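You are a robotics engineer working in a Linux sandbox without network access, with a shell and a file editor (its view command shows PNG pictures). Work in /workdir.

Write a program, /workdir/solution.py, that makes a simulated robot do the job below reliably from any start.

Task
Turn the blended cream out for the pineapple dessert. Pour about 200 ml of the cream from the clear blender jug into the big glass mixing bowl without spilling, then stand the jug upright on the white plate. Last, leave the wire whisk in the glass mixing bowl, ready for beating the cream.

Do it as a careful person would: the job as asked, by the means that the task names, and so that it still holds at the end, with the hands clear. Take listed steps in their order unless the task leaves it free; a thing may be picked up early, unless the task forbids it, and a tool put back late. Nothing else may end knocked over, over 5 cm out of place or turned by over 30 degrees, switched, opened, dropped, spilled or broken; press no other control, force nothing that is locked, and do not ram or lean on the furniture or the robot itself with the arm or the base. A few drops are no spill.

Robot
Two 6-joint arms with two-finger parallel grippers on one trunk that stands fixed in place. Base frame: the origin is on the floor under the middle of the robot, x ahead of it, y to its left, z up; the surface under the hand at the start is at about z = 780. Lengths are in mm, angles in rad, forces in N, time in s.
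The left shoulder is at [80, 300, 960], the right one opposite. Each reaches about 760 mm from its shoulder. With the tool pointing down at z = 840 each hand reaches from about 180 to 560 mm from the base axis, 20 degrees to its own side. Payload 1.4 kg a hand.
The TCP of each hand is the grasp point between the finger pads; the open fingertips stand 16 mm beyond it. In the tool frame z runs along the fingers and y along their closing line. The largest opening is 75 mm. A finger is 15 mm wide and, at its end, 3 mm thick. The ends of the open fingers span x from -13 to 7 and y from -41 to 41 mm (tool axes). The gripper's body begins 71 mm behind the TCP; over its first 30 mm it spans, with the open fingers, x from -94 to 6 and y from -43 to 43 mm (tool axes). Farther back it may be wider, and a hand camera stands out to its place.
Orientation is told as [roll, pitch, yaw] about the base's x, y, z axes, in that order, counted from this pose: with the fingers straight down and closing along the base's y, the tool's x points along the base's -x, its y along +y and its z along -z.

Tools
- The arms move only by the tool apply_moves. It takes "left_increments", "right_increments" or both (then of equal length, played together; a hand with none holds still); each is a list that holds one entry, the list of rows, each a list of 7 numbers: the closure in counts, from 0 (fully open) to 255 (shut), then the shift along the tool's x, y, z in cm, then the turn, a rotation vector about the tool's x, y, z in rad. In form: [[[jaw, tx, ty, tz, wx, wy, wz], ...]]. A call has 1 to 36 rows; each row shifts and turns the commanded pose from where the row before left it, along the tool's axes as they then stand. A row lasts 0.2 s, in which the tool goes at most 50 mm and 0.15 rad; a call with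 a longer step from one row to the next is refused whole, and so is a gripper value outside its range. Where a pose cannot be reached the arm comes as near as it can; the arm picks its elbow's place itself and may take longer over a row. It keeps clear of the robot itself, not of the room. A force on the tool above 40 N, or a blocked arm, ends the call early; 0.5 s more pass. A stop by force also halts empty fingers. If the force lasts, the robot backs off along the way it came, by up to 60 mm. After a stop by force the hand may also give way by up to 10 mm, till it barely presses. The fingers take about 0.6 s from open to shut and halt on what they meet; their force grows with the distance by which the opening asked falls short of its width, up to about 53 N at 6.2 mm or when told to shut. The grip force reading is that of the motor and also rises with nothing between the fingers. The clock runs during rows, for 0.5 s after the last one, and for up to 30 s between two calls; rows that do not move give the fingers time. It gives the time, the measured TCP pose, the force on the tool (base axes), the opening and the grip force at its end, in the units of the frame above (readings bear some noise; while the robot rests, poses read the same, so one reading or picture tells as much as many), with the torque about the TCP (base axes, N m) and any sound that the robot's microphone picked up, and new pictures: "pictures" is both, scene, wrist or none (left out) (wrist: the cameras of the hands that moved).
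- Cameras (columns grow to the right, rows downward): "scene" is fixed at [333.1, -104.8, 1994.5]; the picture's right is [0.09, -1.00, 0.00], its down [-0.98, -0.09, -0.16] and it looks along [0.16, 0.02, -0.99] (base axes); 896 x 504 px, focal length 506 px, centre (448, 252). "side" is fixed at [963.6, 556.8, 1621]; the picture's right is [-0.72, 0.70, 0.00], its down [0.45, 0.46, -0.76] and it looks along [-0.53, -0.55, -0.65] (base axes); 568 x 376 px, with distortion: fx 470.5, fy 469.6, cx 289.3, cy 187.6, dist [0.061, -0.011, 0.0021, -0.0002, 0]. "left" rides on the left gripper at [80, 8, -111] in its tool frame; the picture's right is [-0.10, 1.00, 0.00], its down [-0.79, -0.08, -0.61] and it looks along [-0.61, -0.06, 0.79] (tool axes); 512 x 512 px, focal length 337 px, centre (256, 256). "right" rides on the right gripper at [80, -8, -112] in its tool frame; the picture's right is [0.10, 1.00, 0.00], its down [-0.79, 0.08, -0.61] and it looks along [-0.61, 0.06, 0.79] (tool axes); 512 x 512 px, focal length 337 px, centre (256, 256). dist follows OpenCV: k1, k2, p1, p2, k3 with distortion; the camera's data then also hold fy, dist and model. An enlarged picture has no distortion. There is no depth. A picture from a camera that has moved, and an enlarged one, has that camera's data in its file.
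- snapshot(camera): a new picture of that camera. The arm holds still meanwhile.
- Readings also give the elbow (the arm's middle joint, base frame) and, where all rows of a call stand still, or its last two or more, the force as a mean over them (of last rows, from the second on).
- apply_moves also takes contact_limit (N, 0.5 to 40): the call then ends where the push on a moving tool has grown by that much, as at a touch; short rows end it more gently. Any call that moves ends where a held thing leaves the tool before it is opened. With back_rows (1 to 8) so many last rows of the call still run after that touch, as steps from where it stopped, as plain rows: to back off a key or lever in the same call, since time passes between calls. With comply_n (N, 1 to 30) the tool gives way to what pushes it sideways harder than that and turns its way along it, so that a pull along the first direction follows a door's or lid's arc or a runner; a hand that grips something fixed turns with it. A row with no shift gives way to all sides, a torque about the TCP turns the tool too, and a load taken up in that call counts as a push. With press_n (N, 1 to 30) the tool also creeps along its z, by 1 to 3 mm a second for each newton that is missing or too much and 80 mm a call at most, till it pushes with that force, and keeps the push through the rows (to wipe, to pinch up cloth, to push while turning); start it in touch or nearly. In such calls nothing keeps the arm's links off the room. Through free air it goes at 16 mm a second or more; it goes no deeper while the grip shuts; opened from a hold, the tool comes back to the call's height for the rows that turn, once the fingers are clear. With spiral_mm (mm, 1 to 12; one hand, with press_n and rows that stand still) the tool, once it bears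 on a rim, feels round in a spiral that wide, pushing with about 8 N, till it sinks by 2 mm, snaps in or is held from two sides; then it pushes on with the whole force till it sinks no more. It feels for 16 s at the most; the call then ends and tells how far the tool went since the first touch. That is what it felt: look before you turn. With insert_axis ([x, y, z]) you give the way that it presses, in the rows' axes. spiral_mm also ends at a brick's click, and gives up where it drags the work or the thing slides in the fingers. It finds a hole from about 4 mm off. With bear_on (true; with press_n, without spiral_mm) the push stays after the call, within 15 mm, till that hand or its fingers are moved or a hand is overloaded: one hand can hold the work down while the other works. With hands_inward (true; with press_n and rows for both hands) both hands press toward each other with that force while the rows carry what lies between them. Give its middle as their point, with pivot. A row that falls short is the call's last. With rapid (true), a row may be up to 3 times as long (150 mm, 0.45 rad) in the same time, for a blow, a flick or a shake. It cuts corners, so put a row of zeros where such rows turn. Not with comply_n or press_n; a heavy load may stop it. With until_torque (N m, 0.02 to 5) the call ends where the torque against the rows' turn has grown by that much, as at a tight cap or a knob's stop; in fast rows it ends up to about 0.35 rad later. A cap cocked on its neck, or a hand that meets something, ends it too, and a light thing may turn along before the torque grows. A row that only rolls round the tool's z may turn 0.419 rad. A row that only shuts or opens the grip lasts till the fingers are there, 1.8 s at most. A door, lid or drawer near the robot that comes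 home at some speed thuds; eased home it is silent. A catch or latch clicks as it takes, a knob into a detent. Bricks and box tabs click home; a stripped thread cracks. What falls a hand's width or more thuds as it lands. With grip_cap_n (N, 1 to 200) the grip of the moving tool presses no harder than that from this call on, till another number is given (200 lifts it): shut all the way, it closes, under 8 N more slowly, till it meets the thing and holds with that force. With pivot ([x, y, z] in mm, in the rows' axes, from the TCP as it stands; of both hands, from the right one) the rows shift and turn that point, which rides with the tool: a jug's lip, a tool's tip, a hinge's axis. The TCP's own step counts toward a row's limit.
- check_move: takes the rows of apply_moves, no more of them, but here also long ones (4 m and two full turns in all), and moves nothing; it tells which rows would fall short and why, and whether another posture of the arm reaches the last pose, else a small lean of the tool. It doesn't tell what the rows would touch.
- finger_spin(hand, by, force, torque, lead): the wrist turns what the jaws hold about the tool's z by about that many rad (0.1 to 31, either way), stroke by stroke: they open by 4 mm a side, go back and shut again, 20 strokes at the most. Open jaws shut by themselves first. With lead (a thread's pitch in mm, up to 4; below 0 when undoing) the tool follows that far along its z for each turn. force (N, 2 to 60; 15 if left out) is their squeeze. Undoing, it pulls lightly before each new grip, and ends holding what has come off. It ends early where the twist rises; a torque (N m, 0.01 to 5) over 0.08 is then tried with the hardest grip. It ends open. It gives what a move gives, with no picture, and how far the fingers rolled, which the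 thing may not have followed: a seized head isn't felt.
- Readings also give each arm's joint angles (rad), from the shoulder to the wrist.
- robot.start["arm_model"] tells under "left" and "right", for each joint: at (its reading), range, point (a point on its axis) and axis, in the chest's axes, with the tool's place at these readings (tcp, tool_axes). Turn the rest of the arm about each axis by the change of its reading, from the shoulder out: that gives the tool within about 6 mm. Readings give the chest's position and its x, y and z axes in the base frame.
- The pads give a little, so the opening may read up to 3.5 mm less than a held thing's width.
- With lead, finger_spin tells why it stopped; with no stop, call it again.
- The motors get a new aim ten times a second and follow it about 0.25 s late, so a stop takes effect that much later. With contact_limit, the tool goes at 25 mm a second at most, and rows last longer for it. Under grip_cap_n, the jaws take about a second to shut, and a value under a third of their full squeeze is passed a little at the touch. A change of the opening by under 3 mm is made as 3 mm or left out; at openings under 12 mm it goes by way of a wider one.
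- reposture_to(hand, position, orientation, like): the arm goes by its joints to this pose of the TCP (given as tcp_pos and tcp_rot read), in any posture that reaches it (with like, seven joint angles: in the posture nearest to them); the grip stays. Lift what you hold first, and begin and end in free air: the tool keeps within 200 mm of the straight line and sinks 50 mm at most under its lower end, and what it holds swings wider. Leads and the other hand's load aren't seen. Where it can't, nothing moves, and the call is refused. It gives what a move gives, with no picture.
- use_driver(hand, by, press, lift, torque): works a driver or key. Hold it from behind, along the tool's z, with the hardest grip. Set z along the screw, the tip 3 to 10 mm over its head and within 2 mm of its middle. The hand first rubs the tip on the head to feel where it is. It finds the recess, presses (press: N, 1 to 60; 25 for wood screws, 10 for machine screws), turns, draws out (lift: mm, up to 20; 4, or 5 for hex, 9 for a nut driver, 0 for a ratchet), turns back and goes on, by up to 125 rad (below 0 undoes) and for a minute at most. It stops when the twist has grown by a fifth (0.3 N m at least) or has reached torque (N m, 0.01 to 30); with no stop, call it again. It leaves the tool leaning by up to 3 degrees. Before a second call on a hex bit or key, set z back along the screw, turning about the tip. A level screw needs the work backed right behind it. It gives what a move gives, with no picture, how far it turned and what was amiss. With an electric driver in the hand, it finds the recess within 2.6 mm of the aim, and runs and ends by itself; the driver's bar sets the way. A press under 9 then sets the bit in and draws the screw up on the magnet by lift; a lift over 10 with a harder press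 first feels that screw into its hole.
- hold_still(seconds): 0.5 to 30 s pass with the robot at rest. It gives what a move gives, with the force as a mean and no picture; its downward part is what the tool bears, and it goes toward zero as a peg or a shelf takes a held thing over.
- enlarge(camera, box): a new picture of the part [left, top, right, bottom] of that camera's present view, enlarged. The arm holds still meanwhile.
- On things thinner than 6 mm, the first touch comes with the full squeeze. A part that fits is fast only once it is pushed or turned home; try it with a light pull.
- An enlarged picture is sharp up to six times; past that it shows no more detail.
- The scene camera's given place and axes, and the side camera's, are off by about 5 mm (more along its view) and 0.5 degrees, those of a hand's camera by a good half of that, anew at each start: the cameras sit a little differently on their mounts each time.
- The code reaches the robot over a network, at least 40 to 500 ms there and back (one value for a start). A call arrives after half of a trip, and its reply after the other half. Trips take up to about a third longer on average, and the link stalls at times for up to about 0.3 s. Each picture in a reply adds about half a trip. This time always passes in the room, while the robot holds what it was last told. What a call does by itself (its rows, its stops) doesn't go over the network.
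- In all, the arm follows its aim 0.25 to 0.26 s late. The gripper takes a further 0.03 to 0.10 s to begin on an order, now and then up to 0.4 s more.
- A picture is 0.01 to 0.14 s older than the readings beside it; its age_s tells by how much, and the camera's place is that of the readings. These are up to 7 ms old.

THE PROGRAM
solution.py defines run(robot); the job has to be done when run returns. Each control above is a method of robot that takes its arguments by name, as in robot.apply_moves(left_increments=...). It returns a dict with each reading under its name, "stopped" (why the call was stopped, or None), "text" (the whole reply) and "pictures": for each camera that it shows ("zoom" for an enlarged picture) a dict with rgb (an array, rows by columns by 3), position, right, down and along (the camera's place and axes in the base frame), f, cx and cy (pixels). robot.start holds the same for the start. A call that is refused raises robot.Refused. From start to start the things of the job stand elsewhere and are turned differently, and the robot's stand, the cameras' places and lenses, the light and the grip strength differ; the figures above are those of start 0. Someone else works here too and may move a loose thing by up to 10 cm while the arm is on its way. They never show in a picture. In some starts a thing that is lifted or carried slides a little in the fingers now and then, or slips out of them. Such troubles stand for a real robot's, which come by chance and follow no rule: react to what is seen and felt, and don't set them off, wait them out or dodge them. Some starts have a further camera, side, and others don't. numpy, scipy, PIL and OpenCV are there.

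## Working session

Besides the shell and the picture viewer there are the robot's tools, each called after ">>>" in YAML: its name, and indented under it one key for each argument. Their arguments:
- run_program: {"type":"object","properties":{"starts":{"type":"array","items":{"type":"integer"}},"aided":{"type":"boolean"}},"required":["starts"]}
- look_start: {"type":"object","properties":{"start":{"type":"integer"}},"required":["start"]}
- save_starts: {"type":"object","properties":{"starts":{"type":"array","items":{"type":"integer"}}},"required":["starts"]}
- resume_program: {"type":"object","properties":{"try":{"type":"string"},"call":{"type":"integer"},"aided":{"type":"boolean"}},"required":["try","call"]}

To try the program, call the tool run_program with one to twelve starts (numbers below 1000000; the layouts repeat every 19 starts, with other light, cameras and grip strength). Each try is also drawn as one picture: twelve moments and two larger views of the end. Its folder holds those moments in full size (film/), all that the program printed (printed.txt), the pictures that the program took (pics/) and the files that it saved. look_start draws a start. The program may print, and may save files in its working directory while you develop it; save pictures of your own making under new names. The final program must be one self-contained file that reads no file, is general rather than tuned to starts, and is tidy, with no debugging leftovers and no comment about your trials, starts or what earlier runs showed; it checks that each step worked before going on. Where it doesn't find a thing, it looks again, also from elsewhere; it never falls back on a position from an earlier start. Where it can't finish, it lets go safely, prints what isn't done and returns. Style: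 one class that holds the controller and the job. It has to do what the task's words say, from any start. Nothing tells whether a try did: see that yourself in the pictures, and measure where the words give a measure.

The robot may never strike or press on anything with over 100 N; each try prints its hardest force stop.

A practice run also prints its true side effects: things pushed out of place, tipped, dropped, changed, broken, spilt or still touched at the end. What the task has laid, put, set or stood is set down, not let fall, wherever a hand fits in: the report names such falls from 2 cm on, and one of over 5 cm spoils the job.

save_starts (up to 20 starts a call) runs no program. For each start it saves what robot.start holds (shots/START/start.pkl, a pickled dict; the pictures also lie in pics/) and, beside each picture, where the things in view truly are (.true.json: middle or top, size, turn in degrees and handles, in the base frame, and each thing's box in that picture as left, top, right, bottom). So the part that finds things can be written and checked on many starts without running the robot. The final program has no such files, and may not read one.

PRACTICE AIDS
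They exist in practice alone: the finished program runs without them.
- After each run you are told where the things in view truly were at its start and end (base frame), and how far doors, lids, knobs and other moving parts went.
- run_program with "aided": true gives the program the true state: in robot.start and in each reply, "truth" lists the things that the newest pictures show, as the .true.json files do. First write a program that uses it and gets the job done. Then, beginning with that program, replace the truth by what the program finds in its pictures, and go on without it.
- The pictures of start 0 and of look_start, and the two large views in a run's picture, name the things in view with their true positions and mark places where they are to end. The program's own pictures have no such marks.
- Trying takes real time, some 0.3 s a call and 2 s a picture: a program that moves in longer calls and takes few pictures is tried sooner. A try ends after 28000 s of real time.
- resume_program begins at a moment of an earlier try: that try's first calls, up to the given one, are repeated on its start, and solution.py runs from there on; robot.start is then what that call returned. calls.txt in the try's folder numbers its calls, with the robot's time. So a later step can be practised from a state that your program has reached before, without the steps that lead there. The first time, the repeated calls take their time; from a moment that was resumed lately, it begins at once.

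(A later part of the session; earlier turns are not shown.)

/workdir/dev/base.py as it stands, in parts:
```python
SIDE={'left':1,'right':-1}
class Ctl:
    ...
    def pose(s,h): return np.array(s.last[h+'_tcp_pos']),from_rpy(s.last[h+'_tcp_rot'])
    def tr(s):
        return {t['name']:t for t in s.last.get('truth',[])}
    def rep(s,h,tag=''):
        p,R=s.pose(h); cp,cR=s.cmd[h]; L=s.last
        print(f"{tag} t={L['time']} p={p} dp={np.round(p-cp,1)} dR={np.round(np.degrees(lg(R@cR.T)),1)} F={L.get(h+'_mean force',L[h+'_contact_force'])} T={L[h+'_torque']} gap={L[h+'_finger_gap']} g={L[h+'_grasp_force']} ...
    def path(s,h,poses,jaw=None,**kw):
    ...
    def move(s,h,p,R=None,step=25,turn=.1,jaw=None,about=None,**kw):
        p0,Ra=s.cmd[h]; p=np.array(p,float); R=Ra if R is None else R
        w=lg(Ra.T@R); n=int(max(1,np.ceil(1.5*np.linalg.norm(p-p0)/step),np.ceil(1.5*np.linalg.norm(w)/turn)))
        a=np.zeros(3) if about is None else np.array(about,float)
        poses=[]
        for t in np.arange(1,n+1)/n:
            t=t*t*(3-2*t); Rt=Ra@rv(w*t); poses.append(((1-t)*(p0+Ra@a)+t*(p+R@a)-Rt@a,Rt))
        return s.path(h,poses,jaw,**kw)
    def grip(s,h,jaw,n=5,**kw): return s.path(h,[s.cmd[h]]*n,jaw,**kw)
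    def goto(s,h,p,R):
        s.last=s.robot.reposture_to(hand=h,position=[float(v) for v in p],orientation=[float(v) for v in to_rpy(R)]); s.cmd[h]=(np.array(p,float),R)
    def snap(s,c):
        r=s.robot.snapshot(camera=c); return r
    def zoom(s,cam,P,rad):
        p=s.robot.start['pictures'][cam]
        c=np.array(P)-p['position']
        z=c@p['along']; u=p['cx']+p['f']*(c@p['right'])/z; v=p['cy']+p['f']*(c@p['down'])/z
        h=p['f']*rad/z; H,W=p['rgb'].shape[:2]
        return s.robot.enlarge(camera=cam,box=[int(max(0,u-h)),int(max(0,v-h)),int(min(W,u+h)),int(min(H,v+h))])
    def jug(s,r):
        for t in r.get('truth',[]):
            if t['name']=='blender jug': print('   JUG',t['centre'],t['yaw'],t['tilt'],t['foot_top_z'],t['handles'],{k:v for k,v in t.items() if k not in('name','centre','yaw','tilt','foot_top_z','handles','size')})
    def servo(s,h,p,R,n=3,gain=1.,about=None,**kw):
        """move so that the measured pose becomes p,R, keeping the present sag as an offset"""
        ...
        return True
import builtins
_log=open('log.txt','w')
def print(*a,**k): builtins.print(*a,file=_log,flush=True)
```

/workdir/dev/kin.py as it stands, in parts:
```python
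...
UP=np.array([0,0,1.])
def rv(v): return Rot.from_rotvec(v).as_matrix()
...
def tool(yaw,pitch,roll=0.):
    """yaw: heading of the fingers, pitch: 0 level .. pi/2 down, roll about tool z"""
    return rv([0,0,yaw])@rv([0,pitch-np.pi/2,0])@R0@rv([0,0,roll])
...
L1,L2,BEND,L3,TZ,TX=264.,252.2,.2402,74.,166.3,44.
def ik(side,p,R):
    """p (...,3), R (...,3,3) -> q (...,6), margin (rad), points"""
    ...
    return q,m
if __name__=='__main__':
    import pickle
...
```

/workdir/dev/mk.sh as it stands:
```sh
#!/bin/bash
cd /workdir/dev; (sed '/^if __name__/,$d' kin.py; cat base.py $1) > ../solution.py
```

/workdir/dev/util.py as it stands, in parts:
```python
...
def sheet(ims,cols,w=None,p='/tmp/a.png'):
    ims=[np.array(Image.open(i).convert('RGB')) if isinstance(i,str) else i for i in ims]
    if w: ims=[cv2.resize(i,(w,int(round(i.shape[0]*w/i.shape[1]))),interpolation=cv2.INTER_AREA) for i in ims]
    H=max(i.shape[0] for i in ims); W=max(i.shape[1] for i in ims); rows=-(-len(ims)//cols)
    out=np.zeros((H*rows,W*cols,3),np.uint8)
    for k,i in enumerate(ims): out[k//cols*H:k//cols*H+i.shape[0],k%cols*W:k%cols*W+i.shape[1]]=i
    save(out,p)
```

```bash
cd /workdir/runs/005_start3; ls | tr '\n' ' '; cut -c1-210 log.txt | grep -v still | head -48
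```

```text
calls.txt film film.png log.txt pics printed.txt solution.py up t=2.3 p=[ 380.1 -251.6  993.1] dp=[ 0.1 -1.6 -6.9] dR=[0.1 0.9 0.1] F=[0.5, -0.6, -1.8] T=[0.04, -0.06, 0.08] gap=75.1 g=0.0 stop=None {}
pre t=3.8 p=[445.7 -17.2 969.2] dp=[ 1.7  0.8 -2.8] dR=[-0.6  0.7  0.1] F=[4.4, 4.7, 0.0] T=[-0.06, 0.06, 0.06] gap=75.1 g=0.0 stop=None {}
pre2 t=6.9 p=[484.9 -18.  951.8] dp=[-1.9  0.3  1.7] dR=[ 0.3 -0.3  0. ] F=[0.8, 1.4, -0.7] T=[0.05, -0.02, -0.08] gap=75.1 g=0.0 stop=None {}
at t=9.5 p=[533.9 -18.7 954.2] dp=[-2.   1.2  3.9] dR=[ 0.6 -0.6 -0.1] F=[-3.9, -3.8, 0.5] T=[0.05, -0.03, -0.05] gap=75.1 g=0.0 stop=None {}
grip t=12.8 p=[535.1 -16.  956.5] dp=[-0.8  3.9  6.2] dR=[ 1.5 -0.6  0.2] F=[-2.57, -0.95, 1.6] T=[0.21, 0.32, 0.06] gap=14.8 g=54.1 stop=None {}
   JUG [619.0, -16.0, 893.0] 4.0 3 [777.0, 1008.0] [[528.0, -19.0, 936.0]] {}
lift t=14.7 p=[536.3 -16.1 958.7] dp=[ 1.5  7.3 -7.1] dR=[ 2.3 -0.4  0.4] F=[1.7, 1.7, -4.1] T=[0.38, -0.21, -0.03] gap=14.8 g=54.0 stop=None {}
   JUG [620.0, -16.0, 893.0] 4.0 3 [778.0, 1008.0] [[529.0, -19.0, 937.0]] {}
lift t=17.1 p=[528.4 -22.  967.9] dp=[ -4.1   4.8 -31.2] dR=[-0.1  3.5  1.3] F=[1.9, 1.4, -6.7] T=[0.37, -0.06, 0.04] gap=14.8 g=53.9 stop=None {}
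   JUG [608.0, -24.0, 897.0] 4.0 7 [772.0, 1021.0] [[520.0, -26.0, 947.0]] {}
lift t=19.9 p=[525.2 -24.7 975.1] dp=[-12.9  -0.3 -68.1] dR=[-5.3  9.5  2.8] F=[5.4, 5.1, -9.7] T=[0.31, 0.34, 0.05] gap=14.8 g=54.0 stop=None {}
   JUG [601.0, -30.0, 900.0] 5.0 11 [768.0, 1031.0] [[516.0, -30.0, 954.0]] {}
STOP stopped in row 11 (right hand): the arm was blocked; the commanded pose is now the measured one
lift t=23.6 p=[522.3 -21.2 980.2] dp=[0. 0. 0.] dR=[0. 0. 0.] F=[0.8, -0.9, -2.1] T=[0.01, 0.17, 0.04] gap=14.8 g=53.4 stop=stopped in row 11 (right hand): the arm was blocked; the commanded pose is now the mea
   JUG [593.0, -29.0, 903.0] 4.0 15 [763.0, 1043.0] [[512.0, -27.0, 963.0]] {}
STOP stopped in row 17 (right hand): the arm was blocked; the commanded pose is now the measured one
lift t=28.5 p=[506.3 -26.7 990.7] dp=[0. 0. 0.] dR=[0. 0. 0.] F=[1.5, -0.8, -4.9] T=[0.06, 0.3, 0.04] gap=14.8 g=53.5 stop=stopped in row 17 (right hand): the arm was blocked; the commanded pose is now the meas
   JUG [568.0, -39.0, 906.0] 4.0 22 [756.0, 1057.0] [[494.0, -34.0, 976.0]] {}
STOP stopped in row 17 (right hand): the arm was blocked; the commanded pose is now the measured one
tilt0 t=33.7 p=[ 495.6 -139.6 1001.1] dp=[0. 0. 0.] dR=[0. 0. 0.] F=[-0.3, -0.4, -1.8] T=[0.12, 0.24, 0.11] gap=14.9 g=54.3 stop=stopped in row 17 (right hand): the arm was blocked; the commanded pose is now th
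   JUG [539.0, -127.0, 909.0] 15.0 26 [762.0, 1055.0] [[479.0, -144.0, 988.0]] {}
STOP stopped in row 15 (right hand): the arm was blocked; the commanded pose is now the measured one
tilt30 t=38.9 p=[ 508.6 -146.3  993.5] dp=[0. 0. 0.] dR=[0. 0. 0.] F=[-1.3, 0.4, 0.0] T=[-0.05, 0.39, 0.16] gap=14.6 g=54.1 stop=stopped in row 15 (right hand): the arm was blocked; the commanded pose is now th
   JUG [554.0, -117.0, 906.0] 10.0 33 [745.0, 1068.0] [[491.0, -146.0, 980.0]] {}
STOP stopped in row 13 (right hand): the arm was blocked; the commanded pose is now the measured one
tilt50 t=43.6 p=[ 511.3 -143.6  970.8] dp=[0. 0. 0.] dR=[0. 0. 0.] F=[-1.0, 1.3, -0.5] T=[-0.21, 0.16, 0.27] gap=14.6 g=53.7 stop=stopped in row 13 (right hand): the arm was blocked; the commanded pose is now t
   JUG [560.0, -93.0, 896.0] 14.0 47 [738.0, 1054.0] [[494.0, -141.0, 956.0]] {}
STOP stopped in row 4 (right hand): the arm was blocked; the commanded pose is now the measured one
tilt60 t=49.0 p=[ 526.2 -160.8  976.2] dp=[0. 0. 0.] dR=[0. 0. 0.] F=[2.3, 1.7, -2.5] T=[-0.46, 0.31, 0.11] gap=14.6 g=55.5 stop=stopped in row 4 (right hand): the arm was blocked; the commanded pose is now the
   JUG [585.0, -103.0, 914.0] 12.0 56 [770.0, 1059.0] [[511.0, -156.0, 959.0]] {}
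STOP stopped in row 3 (right hand): the arm was blocked; the commanded pose is now the measured one
tilt65 t=57.4 p=[ 527.  -158.9  972.1] dp=[0. 0. 0.] dR=[0. 0. 0.] F=[-1.4, 0.4, -0.7] T=[-0.64, -0.1, 0.0] gap=14.4 g=54.1 stop=stopped in row 3 (right hand): the arm was blocked; the commanded pose is now the
   JUG [588.0, -98.0, 916.0] 13.0 60 [779.0, 1054.0] [[513.0, -154.0, 955.0]] {}
tilt68 t=64.7 p=[ 529.5 -164.9  975. ] dp=[-11.3   1.5 -50.1] dR=[-2.2  9.5  0.7] F=[-4.3, 1.3, -3.3] T=[-0.52, 0.15, 0.11] gap=14.4 g=53.9 stop=None {'stops so far': 7}
   JUG [592.0, -101.0, 923.0] 12.0 67 [795.0, 1052.0] [[516.0, -158.0, 956.0]] {}
STOP stopped in row 1 (right hand): the arm was blocked; the commanded pose is now the measured one
tilt71 t=70.8 p=[ 532.4 -164.3  972.9] dp=[0. 0. 0.] dR=[0. 0. 0.] F=[-0.2, 1.0, -0.3] T=[-0.52, -0.07, 0.08] gap=14.4 g=54.0 stop=stopped in row 1 (right hand): the arm was blocked; the commanded pose is now t
   JUG [596.0, -102.0, 923.0] 11.0 66 [794.0, 1051.0] [[519.0, -159.0, 955.0]] {}
tilt73 t=77.5 p=[ 530.9 -171.2  974.9] dp=[ -3.8  -3.3 -23.2] dR=[-1.6  3.9 -0.5] F=[-2.4, 1.7, -3.3] T=[-0.62, -0.16, 0.04] gap=14.4 g=53.5 stop=None {'stops so far': 8}
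   JUG [597.0, -107.0, 929.0] 11.0 71 [808.0, 1050.0] [[519.0, -165.0, 957.0]] {}
tilt75 t=84.0 p=[ 532.4 -172.1  975.4] dp=[ -3.6  -4.9 -37. ] dR=[-2.   7.  -0.9] F=[1.9, 1.8, -2.4] T=[-0.61, 0.25, 0.12] gap=14.4 g=53.8 stop=None {'stops so far': 8}
   JUG [599.0, -107.0, 931.0] 11.0 73 [813.0, 1048.0] [[520.0, -165.0, 956.0]] {}
STOP stopped in row 1 (right hand): the arm was blocked; the commanded pose is now the measured one
tilt77 t=90.0 p=[ 531.5 -171.4  972.7] dp=[0. 0. 0.] dR=[0. 0. 0.] F=[0.4, 0.7, -0.7] T=[-0.54, -0.04, 0.05] gap=14.4 g=54.3 stop=stopped in row 1 (right hand): the arm was blocked; the commanded pose is now th
   JUG [598.0, -106.0, 930.0] 11.0 72 [812.0, 1048.0] [[520.0, -165.0, 955.0]] {}
tilt79 t=96.6 p=[ 530.9 -176.8  975.9] dp=[ -2.3  -0.8 -26.3] dR=[-1.5  5.  -0.2] F=[0.3, 0.9, -2.9] T=[-0.49, -0.05, 0.0] gap=14.4 g=53.9 stop=None {'stops so far': 9}
   JUG [598.0, -110.0, 935.0] 11.0 77 [824.0, 1047.0] [[519.0, -170.0, 958.0]] {}
STOP stopped in row 1 (right hand): the arm was blocked; the commanded pose is now the measured one
```

View /workdir/runs/005_start3/film.png

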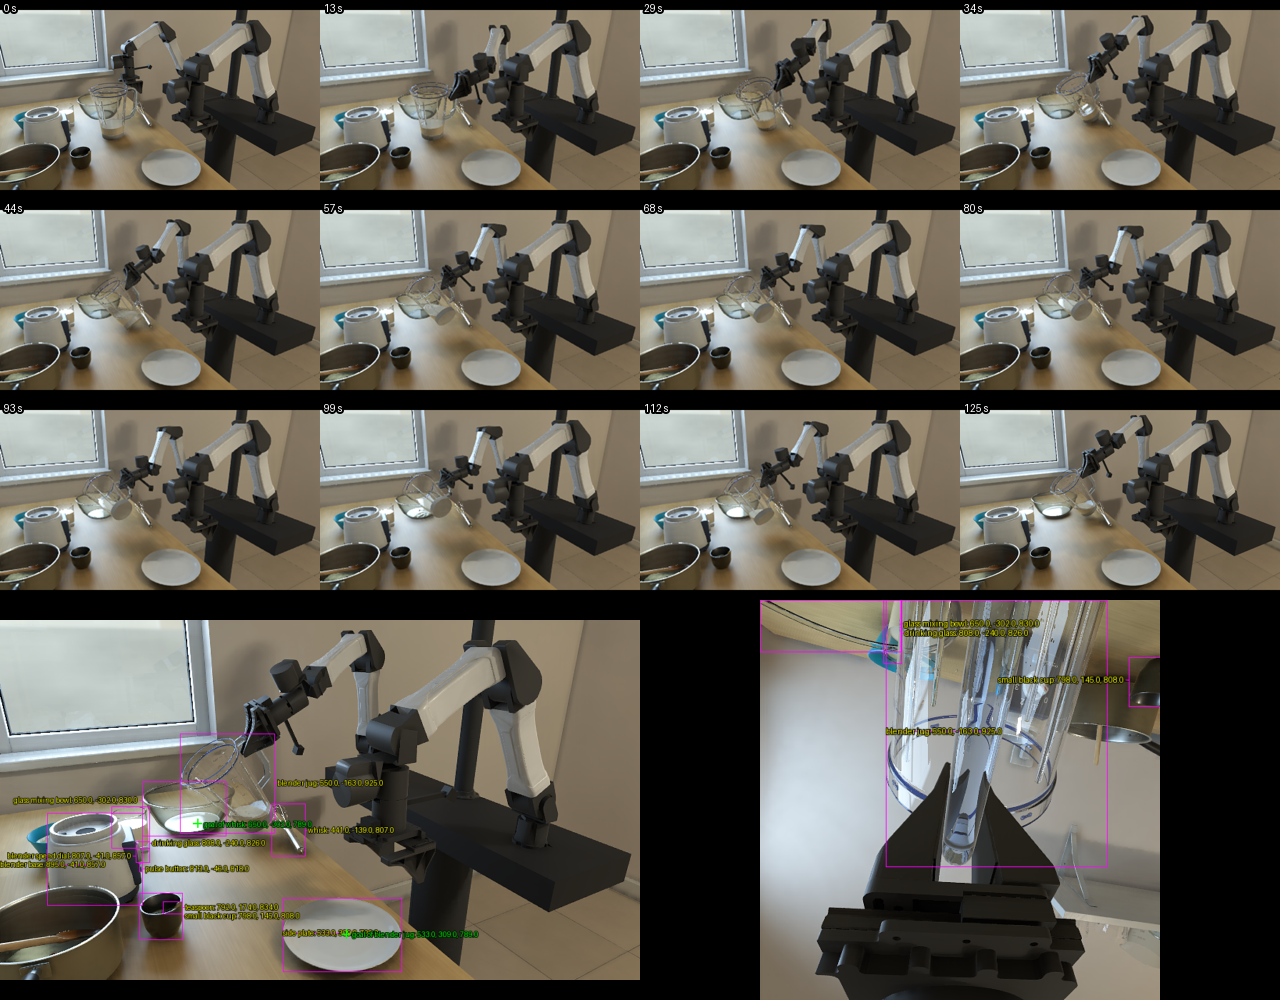

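```bash
cd /workdir/dev && head -14 ../runs/005_start3/calls.txt | tr '\n' ';'; grep -o "STOP.*" ../runs/005_start3/log.txt | head -1; cat >> kin.py <<'EOF'
EOF
python3 - <<'EOF'
s=open('base.py').read()
s=s.replace("import builtins","""    def q(s,h):
        j=s.last[h+'_joint angles']; sd=SIDE[h]
        return np.array([-sd*j[0],j[1],j[3],j[4],sd*(j[5]-np.pi/2),-sd*j[6]])
    def repq(s,h,tag=''):
        p,R=s.pose(h); cp,cR=s.cmd[h]; L=s.last; qc,m=ik(SIDE[h],cp,cR); q=s.q(h)
        print(f"{tag} t={L['time']} z={p[2]} dp={np.round(p-cp)} q={np.round(q,2)} dq={np.round(q-qc,3)} F={L[h+'_contact_force']} T={L[h+'_torque']} {L['stopped'] or ''}")
import builtins""")
open('base.py','w').write(s)
EOF
cat > e3.py <<'EOF'
def run(robot):
    c=Ctl(robot); T=c.tr(); j=T['blender jug']; h='right'; bowl=np.array(T['glass mixing bowl']['centre'])
    y=np.radians(j['yaw']); e=np.array([np.cos(y),np.sin(y),0]); ax=np.array([*j['centre'][:2],780])+12*e
    R=tool(y,np.radians(15)); g=ax-96*e+172*UP
    c.move(h,[380,-250,1000])
    c.goto(h,g-90*e+20*UP,R)
    c.servo(h,g-50*e,R)
    c.servo(h,g,R,step=10); c.repq(h,'at')
    c.grip(h,255,8); c.repq(h,'grip')
    for k in range(20):
        p,Rc=c.cmd[h]
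        ok=c.path(h,[(p+5*i*UP,rv(np.cross(e,UP)*.012*i)@Rc) for i in (1,2)]); c.repq(h,'lift')
        if not ok: print(c.last['text']); break
    c.jug(c.snap('side'))
    p,Rc=c.cmd[h]
    ok=c.path(h,[(p+25*i*UP,rv(np.cross(e,UP)*.04*i)@Rc) for i in range(1,11)]); c.repq(h,'fast')
    c.jug(c.snap('side')); c.snap('scene')
    c.last=robot.hold_still(seconds=3); c.repq(h,'still')
    c.grip(h,255,3); c.repq(h,'zero')
    c.move(h,c.cmd[h][0]+10*UP,step=5); c.repq(h,'up')
    c.jug(c.snap('side'))
EOF
./mk.sh e3.py
```

```text
1 2.3 s apply_moves;2 3.8 s reposture_to;3 5.1 s apply_moves;4 6.0 s apply_moves;5 6.9 s apply_moves;6 7.1 s snapshot;7 9.5 s apply_moves;8 9.7 s snapshot;9 10.0 s enlarge;10 12.8 s apply_moves;11 13.0 s snapshot;12 13.3 s enlarge;13 14.7 s apply_moves;14 14.9 s snapshot;STOP stopped in row 11 (right hand): the arm was blocked; the commanded pose is now the measured one
```

>>> run_program:
  starts: [3]
  aided: true

```text
start 3: the program ran to its end; ended at 38 s after 28 calls; force stops 0; side effects: jug was dropped, not set down; picture: runs/006_start3/film.png
truly, at the start (base frame, mm): blender jug middle [618.0, -21.0, 891.0], turned -1.0 degrees; glass mixing bowl middle [627.0, -265.0, 830.0], turned -2.0 degrees; side plate middle [533.0, 309.0, 790.0], turned -178.0 degrees; whisk middle [441.0, -139.0, 807.0], turned -98.0 degrees; filler cap middle [765.0, 450.0, 801.0], turned -70.0 degrees; blender lid middle [765.0, 450.0, 792.0], turned -70.0 degrees; drinking glass middle [808.0, -240.0, 826.0], turned -90.0 degrees; teaspoon middle [792.0, 174.0, 834.0], turned -75.0 degrees; small black cup middle [798.0, 145.0, 808.0], turned -90.0 degrees
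truly, at the end (base frame, mm): blender jug middle [536.0, -49.0, 891.0], turned 11.0 degrees; glass mixing bowl middle [627.0, -265.0, 830.0], turned -2.0 degrees; side plate middle [533.0, 309.0, 790.0], turned -178.0 degrees; whisk middle [441.0, -139.0, 807.0], turned -98.0 degrees; filler cap middle [765.0, 450.0, 801.0], turned -70.0 degrees; blender lid middle [765.0, 450.0, 792.0], turned -70.0 degrees; teaspoon middle [792.0, 174.0, 834.0], turned -75.0 degrees; small black cup middle [798.0, 145.0, 808.0], turned -90.0 degrees
truly, parts that move: blender speed dial turns from 0 (shut) to 135 (open) degrees: 0 at the start, 0 to 0 on the way, 0 at the end; pulse button slides from 0 (shut) to 3 (open) mm: -0 at the start, -0 to -0 on the way, -0 at the end
```

```bash
cd /workdir/runs/; cut -c1-260 $(ls -d */ | tail -1)log.txt | grep -v '^left_\|^chest'
```

```text
at t=9.2 z=954.1 dp=[-2.  1.  4.] q=[ 0.72  0.49  1.86 -0.44 -0.71  0.23] dq=[ 0.005 -0.011  0.008 -0.01  -0.009  0.003] F=[-3.9, -3.0, 0.5] T=[0.07, -0.09, -0.07] 
grip t=12.1 z=954.2 dp=[-2.  4.  4.] q=[ 0.72  0.49  1.85 -0.43 -0.7   0.24] dq=[ 0.005 -0.007  0.001 -0.005  0.001  0.017] F=[-1.9, -0.8, 0.9] T=[0.23, 0.28, 0.12] 
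lift t=13.2 z=955.4 dp=[-2.  4. -5.] q=[ 0.72  0.49  1.85 -0.43 -0.7   0.24] dq=[ 0.002  0.007 -0.003  0.014  0.011  0.028] F=[1.4, 1.4, -0.3] T=[0.23, 0.22, -0.03] 
lift t=14.3 z=955.8 dp=[ -2.   5. -15.] q=[ 0.72  0.49  1.85 -0.44 -0.7   0.23] dq=[ 0.003  0.022 -0.003  0.022  0.021  0.037] F=[1.2, 1.2, -1.2] T=[0.26, 0.26, 0.01] 
lift t=15.4 z=956.7 dp=[ -3.   5. -24.] q=[ 0.72  0.49  1.86 -0.45 -0.69  0.21] dq=[ 0.     0.033 -0.001  0.031  0.031  0.043] F=[3.7, 3.9, -4.2] T=[0.35, 0.09, -0.02] 
lift t=16.6 z=957.6 dp=[ -5.   7. -33.] q=[ 0.73  0.48  1.86 -0.46 -0.69  0.19] dq=[0.003 0.043 0.001 0.046 0.042 0.038] F=[1.6, 0.3, -3.7] T=[0.37, 0.3, 0.23] 
lift t=17.6 z=960.2 dp=[ -5.   5. -40.] q=[ 0.73  0.48  1.87 -0.46 -0.69  0.16] dq=[-0.     0.046  0.007  0.062  0.048  0.035] F=[5.0, 4.5, -4.9] T=[0.28, 0.27, 0.11] 
lift t=18.8 z=966.0 dp=[ -6.   4. -44.] q=[ 0.73  0.46  1.88 -0.47 -0.7   0.14] dq=[0.    0.046 0.011 0.073 0.046 0.032] F=[7.0, 4.7, -5.1] T=[0.32, 0.22, 0.18] 
lift t=19.9 z=967.2 dp=[ -7.   3. -53.] q=[ 0.73  0.46  1.88 -0.47 -0.7   0.12] dq=[0.    0.053 0.015 0.093 0.051 0.032] F=[5.4, 3.8, -6.3] T=[0.3, 0.32, 0.16] 
lift t=21.0 z=969.3 dp=[ -9.   1. -61.] q=[ 0.73  0.45  1.88 -0.46 -0.7   0.1 ] dq=[-0.002  0.055  0.021  0.121  0.055  0.031] F=[5.8, 5.4, -8.5] T=[0.34, 0.31, 0.08] 
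lift t=22.1 z=970.7 dp=[-10.   1. -70.] q=[ 0.74  0.44  1.89 -0.47 -0.7   0.07] dq=[-0.002  0.059  0.026  0.14   0.057  0.027] F=[6.9, 4.6, -8.6] T=[0.23, 0.44, 0.12] 
lift t=23.2 z=1000.4 dp=[ -5.  -1. -50.] q=[ 0.74  0.42  1.89 -0.55 -0.73  0.04] dq=[-0.002  0.045  0.029  0.074  0.025  0.015] F=[2.7, 1.4, -6.2] T=[0.03, 0.22, 0.06] 
lift t=24.3 z=1004.5 dp=[ -5.  -1. -56.] q=[ 0.74  0.42  1.89 -0.56 -0.74  0.02] dq=[-0.003  0.049  0.031  0.088  0.025  0.024] F=[2.7, 2.2, -7.3] T=[0.2, 0.09, 0.04] 
lift t=25.4 z=1005.4 dp=[ -5.  -1. -65.] q=[ 0.74  0.42  1.89 -0.56 -0.73  0.01] dq=[-0.003  0.057  0.035  0.107  0.028  0.034] F=[1.1, 1.3, -8.6] T=[0.25, 0.16, 0.03] 
STOP stopped in row 2 (right hand): the arm was blocked; the commanded pose is now the measured one
lift t=27.0 z=1002.4 dp=[0. 0. 0.] q=[ 0.74  0.42  1.89 -0.56 -0.73 -0.  ] dq=[-0.    -0.001  0.001 -0.002  0.001 -0.001] F=[-0.9, -0.4, -0.4] T=[0.08, 0.16, 0.05] stopped in row 2 (right hand): the arm was blocked; the commanded pose is now the measured one
time: 27.0
right_tcp_pos: [530.4, -20.3, 1002.4]
right_tcp_rot: [-0.745, -1.386, 0.757]
right_contact_force: [-0.9, -0.4, -0.4]
right_torque: [0.08, 0.16, 0.05]
right_finger_gap: 16.2
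right_grasp_force: 53.8
right_joint angles: [0.74, 0.417, 0.0, 1.888, -0.555, 2.299, -0.005]
right_elbow: [154.1, -214.1, 1200.9]
right joints allow a turn about the tool's z of: [2.094, -1.92]
stops so far: 1
stopped in row 2 (right hand): the arm was blocked; the commanded pose is now the measured one
   JUG [599.0, -32.0, 904.0] 2.0 16 [763.0, 1045.0] [[520.0, -28.0, 966.0]] {}
STOP stopped in row 10 (right hand): the held thing left the tool; the commanded pose is now the measured one
fast t=30.3 z=1239.8 dp=[0. 0. 0.] q=[ 0.76  0.26  1.53 -0.55 -0.72 -0.36] dq=[-0.001  0.    -0.001  0.001  0.001  0.   ] F=[0.0, 0.4, -0.1] T=[0.01, 0.0, -0.03] stopped in row 10 (right hand): the held thing left the tool; the commanded pose is now the measur
   JUG [543.0, -45.0, 894.0] 13.0 3 [777.0, 1011.0] [[456.0, -64.0, 943.0]] {}
still t=34.6 z=1239.7 dp=[ 0.  0. -0.] q=[ 0.76  0.26  1.53 -0.55 -0.72 -0.36] dq=[-0.001  0.    -0.001  0.001  0.001 -0.002] F=[0.7, -1.1, -0.8] T=[-0.03, 0.03, 0.03] 
zero t=35.9 z=1239.7 dp=[-0.  0. -0.] q=[ 0.76  0.26  1.53 -0.55 -0.72 -0.36] dq=[-0.001  0.    -0.001  0.001  0.001 -0.002] F=[0.0, 0.5, 0.0] T=[0.0, 0.0, -0.02] 
up t=37.2 z=1248.7 dp=[ 0. -0. -1.] q=[ 0.76  0.26  1.5  -0.52 -0.72 -0.36] dq=[-0.001 -0.     0.007 -0.009  0.001  0.   ] F=[-1.4, -1.6, -2.0] T=[0.07, -0.03, 0.01] 
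   JUG [536.0, -49.0, 891.0] 11.0 0 [780.0, 1001.0] [[447.0, -66.0, 935.0]] {}
```

```bash
cd /workdir/dev && python3 - <<'EOF'
s=open('kin.py').read()
s=s.replace("if __name__","""def fk(side,q):
    \"\"\"-> tcp, R, joint points (6,3), joint axes (6,3)\"\"\"
    q1,q2,q3,q4,q5,q6=q
    e=np.array([np.cos(q1),np.sin(q1),0]); n=np.array([-np.sin(q1),np.cos(q1),0])
    d=lambda a: np.sin(a)*e+np.cos(a)*UP
    b=np.array([60.,300.*side,960.]); p2=b+20*e; p3=p2+L1*d(q2); p4=p3+L2*d(q2+q3-BEND); phi=q2+q3+q4
    W=p4+L3*d(phi); a5=d(phi+np.pi/2); z=d(phi)*np.cos(q5)+n*np.sin(q5); x=rv(z*q6)@a5
    R=np.stack([x,np.cross(z,x),z],1)
    return W+TZ*z+TX*x,R,np.array([b,p2,p3,p4,W,W]),np.array([UP,n,n,n,-a5,z])
def jac(side,q):
    p,R,P,A=fk(side,q)
    return np.vstack([np.cross(A,p-P).T/1000,A.T])
if __name__""")
open('kin.py','w').write(s)
EOF
python3 - <<'EOF'
import re,numpy as np
from kin import *
X=[];Y=[]
for l in open('../runs/006_start3/log.txt'):
    m=re.search(r'q=\[(.*?)\] dq=\[(.*?)\] F=\[(.*?)\] T=\[(.*?)\]',l)
    if not m: continue
    q,dq,F,T=[np.array([float(v) for v in g.replace(',',' ').split()]) for g in m.groups()]
    tau=jac(-1,q).T@np.r_[F,T]; X.append(dq);Y.append(tau); print(np.round(dq,3),np.round(tau,2))
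X=np.array(X);Y=np.array(Y); print((X*Y).sum(0)/(X*X).sum(0))
q=np.array([.3,.4,1.5,-.2,.5,.3]); p,R,_,_=fk(1,q); print(ik(1,p,R))
J=jac(1,q); print([np.round(np.abs((fk(1,q+1e-6*np.eye(6)[i])[0]-p)/1e-3-J[:3,i]).max(),5) for i in range(6)])
EOF
```

```text
[ 0.005 -0.011  0.008 -0.01  -0.009  0.003] [-0.39 -0.35  0.86  0.33 -0.51 -0.05]
[ 0.005 -0.007  0.001 -0.005  0.001  0.017] [ 0.28 -0.41  0.16  0.11  0.11  0.15]
[ 0.002  0.007 -0.003  0.014  0.011  0.028] [ 0.24  0.16 -0.33 -0.15  0.29  0.29]
[ 0.003  0.022 -0.003  0.022  0.021  0.037] [0.24 0.65 0.11 0.06 0.34 0.3 ]
[ 0.     0.033 -0.001  0.031  0.031  0.043] [0.78 2.01 0.24 0.03 0.79 0.52]
[0.003 0.043 0.001 0.046 0.042 0.038] [-0.09  1.92  1.14  0.51  0.5   0.32]
[-0.     0.046  0.007  0.062  0.048  0.035] [0.8  2.56 0.39 0.2  1.02 0.45]
[0.    0.046 0.011 0.073 0.046 0.032] [0.41 2.65 0.08 0.03 1.1  0.49]
[0.    0.053 0.015 0.093 0.051 0.032] [0.42 3.35 1.06 0.52 1.02 0.44]
[-0.002  0.055  0.021  0.121  0.055  0.031] [0.99 4.47 1.61 0.74 1.28 0.58]
[-0.002  0.059  0.026  0.14   0.057  0.027] [0.31 4.7  1.77 0.92 1.17 0.44]
[-0.002  0.045  0.029  0.074  0.025  0.015] [-0.04  3.46  2.08  1.07  0.44  0.1 ]
[-0.003  0.049  0.031  0.088  0.025  0.024] [0.32 3.84 2.22 1.02 0.58 0.32]
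[-0.003  0.057  0.035  0.107  0.028  0.034] [0.33 4.46 3.13 1.43 0.46 0.34]
[-0.    -0.001  0.001 -0.002  0.001 -0.001] [0.11 0.23 0.41 0.21 0.02 0.06]
[-0.001  0.    -0.001  0.001  0.001  0.   ] [0.16 0.12 0.05 0.02 0.03 0.02]
[-0.001  0.    -0.001  0.001  0.001 -0.002] [-0.68  0.38  0.39  0.19 -0.18 -0.06]
[-0.001  0.    -0.001  0.001  0.001 -0.002] [0.21 0.1  0.01 0.01 0.06 0.02]
[-0.001 -0.     0.007 -0.009  0.001  0.   ] [-0.35  0.34  0.74  0.27 -0.34  0.01]
[-32.72870701  68.74837265  75.23662      7.68008603  20.68173383
  12.01473942]
(array([ 0.3,  0.4,  1.5, -0.2,  0.5,  0.3]), np.float64(0.990078807231348))
[np.float64(0.0), np.float64(0.0), np.float64(0.0), np.float64(0.0), np.float64(0.0), np.float64(0.0)]
```

```bash
cd /workdir/dev && cat > e4.py <<'EOF'
KP=np.array([80,80,80,10,10,10.])
def loaded(side,p,R,com,W):
    q,m=ik(side,p,R); F=np.array([0,0,W]); tau=jac(side,q).T@np.r_[F,np.cross(R@com/1000,F)]
    return fk(side,q+tau/KP)[:2]
def run(robot):
    c=Ctl(robot); T=c.tr(); j=T['blender jug']; h='left'
    y=np.radians(j['yaw']); e=np.array([np.cos(y),np.sin(y),0]); ax=np.array([*j['centre'][:2],780])+12*e
    c.move(h,[380,280,1000])
    if abs(j['yaw']+79)<3:
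        R=tool(y+np.pi/2,np.radians(10)); t=R[:,2]; g=ax-113*e+140*UP+22*t
        c.grip(h,130,1)
        c.goto(h,g-100*t,R)
        c.servo(h,g-70*t,R); c.snap(h)
    else:
        hd=np.radians(-25); R=tool(hd,np.radians(35)); t=R[:,2]; g=ax+73*np.array([-np.sin(hd),np.cos(hd),0])+200*UP+10*t
        c.grip(h,100,1)
        c.goto(h,g-100*t+40*UP,R)
        c.servo(h,g-30*t+40*UP,R); c.snap(h)
    c.servo(h,g,R,step=10); c.repq(h,'at'); c.snap(h); c.zoom('scene',ax+130*UP,170)
    c.grip(h,255,8); c.repq(h,'grip'); c.rep(h); c.snap(h); c.jug(c.zoom('scene',ax+130*UP,170))
    g,R=c.pose(h); com=R.T@(ax+90*UP-g)
    W=0
    for k in range(8):
        poses=[loaded(1,g+(5*k+5*i/4)*UP,R,com,W+1.5*i/4) for i in range(1,5)]; W+=1.5
        ok=c.path(h,poses); c.repq(h,f'W={W}'); c.jug(c.snap('side'))
        if not ok: break
    c.last=robot.hold_still(seconds=3); c.repq(h,'still'); c.rep(h)
    c.snap(h); c.jug(c.zoom('scene',ax+130*UP,170))
EOF
./mk.sh e4.py
```

```text
(no output)
```

>>> run_program:
  starts: [5,3]
  aided: true

```text
start 5: the program crashed; ended at 21 s after 15 calls; force stops 0; side effects: jug is still touched; picture: runs/007_start5/film.png
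truly, at the start (base frame, mm): blender jug middle [638.0, 4.0, 891.0], turned -79.0 degrees; glass mixing bowl middle [583.0, -256.0, 830.0], turned 177.0 degrees; side plate middle [457.0, 320.0, 790.0], turned -130.0 degrees; whisk middle [410.0, -30.0, 807.0], turned -90.0 degrees; teaspoon middle [742.0, 224.0, 834.0], turned -75.0 degrees; small black cup middle [748.0, 195.0, 808.0], turned -90.0 degrees; filler cap middle [715.0, 500.0, 801.0], turned -70.0 degrees; drinking glass middle [758.0, -190.0, 826.0], turned -90.0 degrees; blender lid middle [715.0, 500.0, 792.0], turned -70.0 degrees
truly, at the end (base frame, mm): blender jug middle [651.0, 10.0, 893.0], turned -91.0 degrees; glass mixing bowl middle [583.0, -256.0, 830.0], turned 177.0 degrees; side plate middle [457.0, 320.0, 790.0], turned -130.0 degrees; whisk middle [410.0, -30.0, 807.0], turned -90.0 degrees; blender speed dial middle [757.0, 9.0, 857.0], turned to 0.0 degrees (shut 0.0, open 135.0); pulse button middle [763.0, 4.0, 818.0], slid to -0.0 (shut 0.0, open 3.0); small black cup middle [748.0, 195.0, 808.0], turned -90.0 degrees; teaspoon middle [742.0, 224.0, 834.0], turned -75.0 degrees; blender base middle [845.0, 9.0, 857.0], turned -90.0 degrees; jug safety pin middle [883.0, 9.0, 919.0], slid to -0.0 (shut 0.0, open 5.0); pineapple piece middle [860.0, 243.0, 815.0], turned 48.0 degrees; pineapple piece middle [849.0, 263.0, 814.0], turned 79.0 degrees; pineapple piece middle [882.0, 215.0, 799.0], turned 39.0 degrees; pineapple piece middle [876.0, 242.0, 806.0], turned -31.0 degrees; pineapple piece middle [880.0, 249.0, 814.0], turned -24.0 degrees; pineapple piece middle [867.0, 268.0, 814.0], turned 66.0 degrees
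truly, parts that move: blender speed dial turns from 0 (shut) to 135 (open) degrees: 0 at the start, 0 to 0 on the way, 0 at the end; pulse button slides from 0 (shut) to 3 (open) mm: -0 at the start, -0 to -0 on the way, -0 at the end; jug safety pin slides from 0 (shut) to 5 (open) mm: -0 at the start, -0 to -0 on the way, -0 at the end
Traceback (most recent call last):
  File "solution.py", line 132, in run
    ok=c.path(h,poses); c.repq(h,f'W={W}'); c.jug(c.snap('side'))
  File "solution.py", line 64, in path
    s.last=s.robot.apply_moves(**{h+'_increments':[rows]},**{'pictures':'none',**kw}); s.cmd[h]=(p,R)
           ~~~~~~~~~~~~~~~~~~~^^^^^^^^^^^^^^^^^^^^^^^^^^^^^^^^^^^^^^^^^^^^^^^^^^^^^^^
Refused: row 1 steps farther than a row can; nothing moved

start 3: the program ran to its end; ended at 33 s after 30 calls; force stops 0; side effects: jug is still touched; picture: runs/007_start3/film.png
truly, at the start (base frame, mm): blender jug middle [618.0, -21.0, 891.0], turned -1.0 degrees; glass mixing bowl middle [627.0, -265.0, 830.0], turned -2.0 degrees; side plate middle [533.0, 309.0, 790.0], turned -178.0 degrees; whisk middle [441.0, -139.0, 807.0], turned -98.0 degrees; filler cap middle [765.0, 450.0, 801.0], turned -70.0 degrees; blender lid middle [765.0, 450.0, 792.0], turned -70.0 degrees; drinking glass middle [808.0, -240.0, 826.0], turned -90.0 degrees; teaspoon middle [792.0, 174.0, 834.0], turned -75.0 degrees; small black cup middle [798.0, 145.0, 808.0], turned -90.0 degrees
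truly, at the end (base frame, mm): blender jug middle [627.0, -4.0, 896.0], turned -3.0 degrees; glass mixing bowl middle [627.0, -265.0, 830.0], turned -2.0 degrees; side plate middle [533.0, 309.0, 790.0], turned -178.0 degrees; whisk middle [441.0, -139.0, 807.0], turned -98.0 degrees; blender speed dial middle [807.0, -41.0, 857.0], turned to 0.0 degrees (shut 0.0, open 135.0); pulse button middle [813.0, -46.0, 818.0], slid to -0.0 (shut 0.0, open 3.0); teaspoon middle [792.0, 174.0, 834.0], turned -75.0 degrees; small black cup middle [798.0, 145.0, 808.0], turned -90.0 degrees; blender base middle [895.0, -41.0, 857.0], turned -90.0 degrees; drinking glass middle [808.0, -240.0, 826.0], turned -90.0 degrees; steel saucepan middle [968.0, 256.0, 840.0], turned 82.0 degrees; wooden spoon middle [1000.0, 197.0, 861.0], turned -141.0 degrees; cork trivet middle [985.0, 156.0, 784.0], turned -90.0 degrees
truly, parts that move: blender speed dial turns from 0 (shut) to 135 (open) degrees: 0 at the start, 0 to 0 on the way, 0 at the end; pulse button slides from 0 (shut) to 3 (open) mm: -0 at the start, -0 to -0 on the way, -0 at the end
```

```bash
cd /workdir/runs/; for d in $(ls -d */ | tail -2); do echo $d; cut -c1-230 ${d}log.txt; done
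```

```text
007_start3/
at t=13.1 z=971.8 dp=[1. 1. 3.] q=[-0.39  0.99  0.65  0.53 -0.03  0.02] dq=[ 0.002 -0.011  0.012 -0.012  0.    -0.001] F=[3.4, -1.2, 1.2] T=[0.01, -0.04, -0.04] 
grip t=16.4 z=977.1 dp=[-0. -4.  9.] q=[-0.4   0.99  0.65  0.52 -0.05  0.01] dq=[-0.002 -0.018  0.012 -0.019 -0.014 -0.015] F=[-3.0, 1.2, 0.6] T=[-0.13, 0.23, -0.03] 
 t=16.4 p=[668.4  36.1 977.1] dp=[-0.4 -4.3  8.7] dR=[-1.6 -0.7 -0.2] F=[-2.26, 1.07, 0.59] T=[-0.13, 0.23, -0.03] gap=11.2 g=53.5 stop=None {}
   JUG [615.0, -20.0, 891.0] -3.0 1 [778.0, 1005.0] [[523.0, -16.0, 933.0]] {}
W=1.5 t=18.5 z=979.1 dp=[ -4.   2. -18.] q=[-0.4   1.    0.63  0.54 -0.05 -0.  ] dq=[ 0.     0.01   0.024  0.012 -0.     0.003] F=[5.2, -1.8, 0.1] T=[0.02, 0.15, -0.06] 
   JUG [615.0, -20.0, 891.0] -3.0 1 [777.0, 1005.0] [[523.0, -16.0, 934.0]] {}
W=3.0 t=20.3 z=983.5 dp=[-10.   3. -34.] q=[-0.4   1.02  0.56  0.61 -0.06 -0.01] dq=[ 0.     0.033 -0.001  0.075 -0.006  0.002] F=[-15.3, 6.8, -7.6] T=[-0.11, -0.08, 0.01] 
   JUG [615.0, -18.0, 893.0] -3.0 3 [776.0, 1009.0] [[523.0, -15.0, 935.0]] {}
W=4.5 t=22.2 z=993.2 dp=[-11.   5. -45.] q=[-0.4   1.03  0.51  0.63 -0.06 -0.01] dq=[-0.002  0.04   0.007  0.086  0.005  0.01 ] F=[-12.6, 6.4, -6.9] T=[0.04, -0.14, -0.06] 
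   JUG [615.0, -17.0, 894.0] -2.0 5 [775.0, 1012.0] [[523.0, -17.0, 936.0]] {}
W=6.0 t=24.0 z=999.2 dp=[-14.   6. -60.] q=[-0.4   1.05  0.45  0.67 -0.07 -0.01] dq=[-0.002  0.049  0.018  0.107  0.004  0.015] F=[3.5, -2.4, -3.2] T=[0.21, 0.09, -0.08] 
   JUG [616.0, -16.0, 894.0] -3.0 7 [770.0, 1019.0] [[522.0, -16.0, 933.0]] {}
W=7.5 t=25.8 z=1003.9 dp=[-15.   8. -76.] q=[-0.4   1.1   0.32  0.75 -0.06 -0.01] dq=[-0.003  0.08  -0.016  0.16   0.015  0.024] F=[-5.0, 2.4, -6.8] T=[0.13, -0.28, -0.09] 
   JUG [624.0, -5.0, 896.0] -4.0 15 [758.0, 1034.0] [[527.0, -8.0, 926.0]] {}
STOP stopped in row 4 (left hand): the arm was blocked; the commanded pose is now the measured one
W=9.0 t=28.1 z=1022.9 dp=[0. 0. 0.] q=[-0.4   1.08  0.32  0.72 -0.05 -0.01] dq=[-0.001 -0.002  0.003 -0.002 -0.001  0.   ] F=[-2.2, 1.6, 0.6] T=[-0.03, -0.02, -0.02] stopped in row 4 (left hand): the arm was blocked; the commanded
   JUG [627.0, -5.0, 896.0] -3.0 14 [758.0, 1033.0] [[530.0, -8.0, 925.0]] {}
still t=32.0 z=1005.3 dp=[ -2.   1. -18.] q=[-0.4   1.09  0.34  0.74 -0.05 -0.01] dq=[-0.001  0.01   0.021  0.011 -0.001  0.   ] F=[-7.1, 2.7, -3.1] T=[-0.06, -0.3, 0.01] 
 t=32.0 p=[ 666.6   33.8 1005.3] dp=[ -2.3   0.8 -17.6] dR=[ 0.9  2.2 -0. ] F=[-6.92, 3.06, -3.12] T=[-0.06, -0.3, 0.01] gap=8.6 g=53.7 stop=None {'stops so far': 1}
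   JUG [627.0, -4.0, 896.0] -3.0 14 [758.0, 1033.0] [[530.0, -8.0, 925.0]] {}
007_start5/
at t=15.0 z=927.5 dp=[ 10. -12.  39.] q=[-0.48  0.76  1.64 -0.65  0.66 -0.15] dq=[-0.007 -0.035 -0.013 -0.076 -0.006 -0.044] F=[-3.5, 0.9, 3.5] T=[-0.54, -0.01, -0.23] 
grip t=19.0 z=929.0 dp=[ 11. -19.  40.] q=[-0.48  0.77  1.64 -0.67  0.63 -0.18] dq=[-0.008 -0.031 -0.014 -0.09  -0.03  -0.07 ] F=[-4.3, 1.5, 3.6] T=[-0.76, -0.03, -0.17] 
 t=19.0 p=[646.6  95.6 929. ] dp=[ 11.2 -19.5  40.4] dR=[-7.8 -7.3 -1.4] F=[-3.78, 1.2, 3.13] T=[-0.76, -0.03, -0.17] gap=16.4 g=55.8 stop=None {}
   JUG [651.0, 10.0, 893.0] -91.0 3 [778.0, 1009.0] [[653.0, 98.0, 942.0]] {}
```

```bash
cd /workdir/dev; python3 -c "
from util import *
import glob
a=[]
for d in ('../runs/007_start5/pics/','../runs/007_start3/pics/'):
    L=sorted(glob.glob(d+'*left.png'))[1:]; Z=sorted(glob.glob(d+'*zoom.png'))
    a+=[np.array(Image.open(f)) for f in (L[0],L[-1])]+[np.array(Image.open(f))[:,190:702] for f in (Z[0],Z[-1])]
sheet(a,4,w=448)
"
```

```text
(no output)
```

View /tmp/a.png

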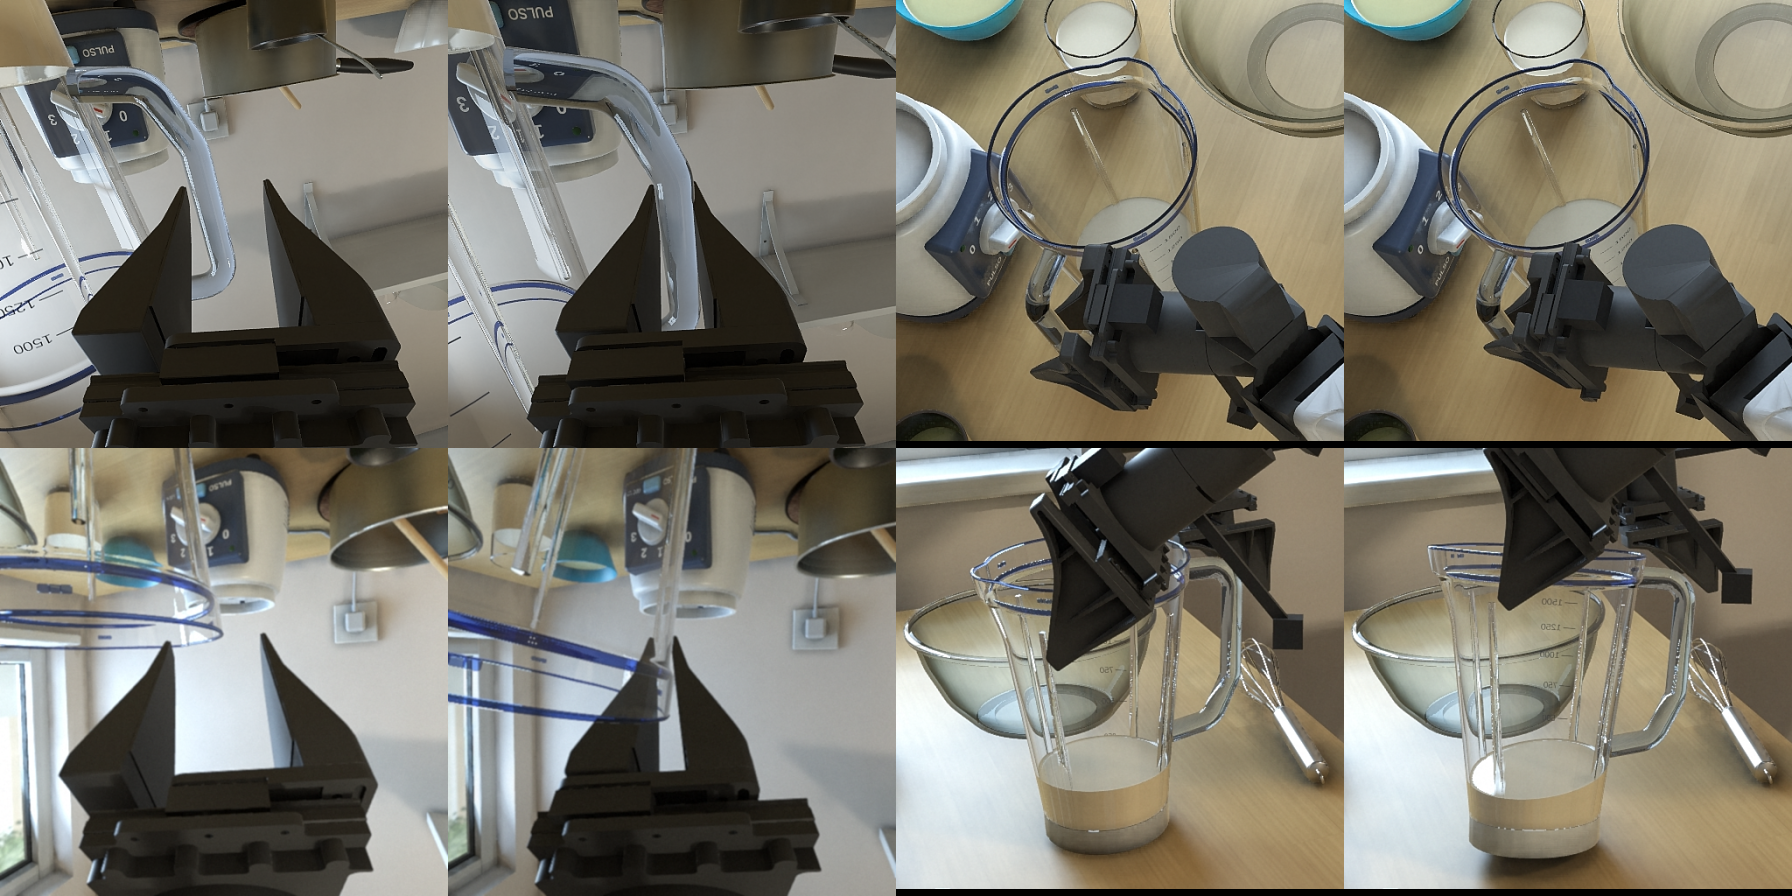

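```bash
cd /workdir/dev && python3 - <<'EOF'
s=open('base.py').read()
s=s.replace("import builtins","""KP=np.array([80,80,80,10,10,10.])
def loaded(side,p,R,com,W):
    q,m=ik(side,p,R); F=np.array([0,0,W]); tau=jac(side,q).T@np.r_[F,np.cross(R@com/1000,F)]
    return fk(side,q+tau/KP)[:2]
import builtins""")
open('base.py','w').write(s)
EOF
cat > e5.py <<'EOF'
def run(robot):
    c=Ctl(robot); T=c.tr(); j=T['blender jug']; h='left'
    y=np.radians(j['yaw']); e=np.array([np.cos(y),np.sin(y),0]); ax=np.array([*j['centre'][:2],780])+12*e
    c.move(h,[380,280,1000])
    R=tool(y+np.pi/2,np.radians(5)); t=R[:,2]; g=ax-117*e+140*UP+12*t
    c.grip(h,120,1)
    c.goto(h,g-100*t,R)
    c.servo(h,g-50*t,R); c.snap(h)
    c.servo(h,g,R,step=10,n=1); c.repq(h,'at'); c.snap(h); c.zoom('scene',ax+130*UP,170)
    c.grip(h,255,8); c.repq(h,'grip'); c.rep(h); c.snap(h); c.jug(c.zoom('scene',ax+130*UP,170))
    g,R=c.cmd[h]; com=R.T@(ax+90*UP-g)
    W=0
    for k in range(7):
        poses=[loaded(1,g+(5*k+5*i/4)*UP,R,com,W+1.5*i/4) for i in range(1,5)]; W+=1.5
        ok=c.path(h,poses); c.repq(h,f'W={W}'); c.jug(c.snap('side'))
        if not ok: break
    c.last=robot.hold_still(seconds=3); c.repq(h,'still'); c.rep(h)
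    c.snap(h); c.jug(c.zoom('scene',ax+130*UP,170))
EOF
./mk.sh e5.py
cat > v.py <<'EOF'
import sys,glob
from util import *
a=[]
for d in sorted(glob.glob('../runs/*'))[-int(sys.argv[1]):]:
    d+='/pics/'
    L=sorted(glob.glob(d+'*left.png')+glob.glob(d+'*right.png'))[2:]; Z=sorted(glob.glob(d+'*zoom.png'))
    a+=[np.array(Image.open(f)) for f in (L[0],L[-1])]+[np.array(Image.open(f))[:,190:702] for f in (Z[0],Z[-1])]
sheet(a,4,w=448)
EOF
```

```text
(no output)
```

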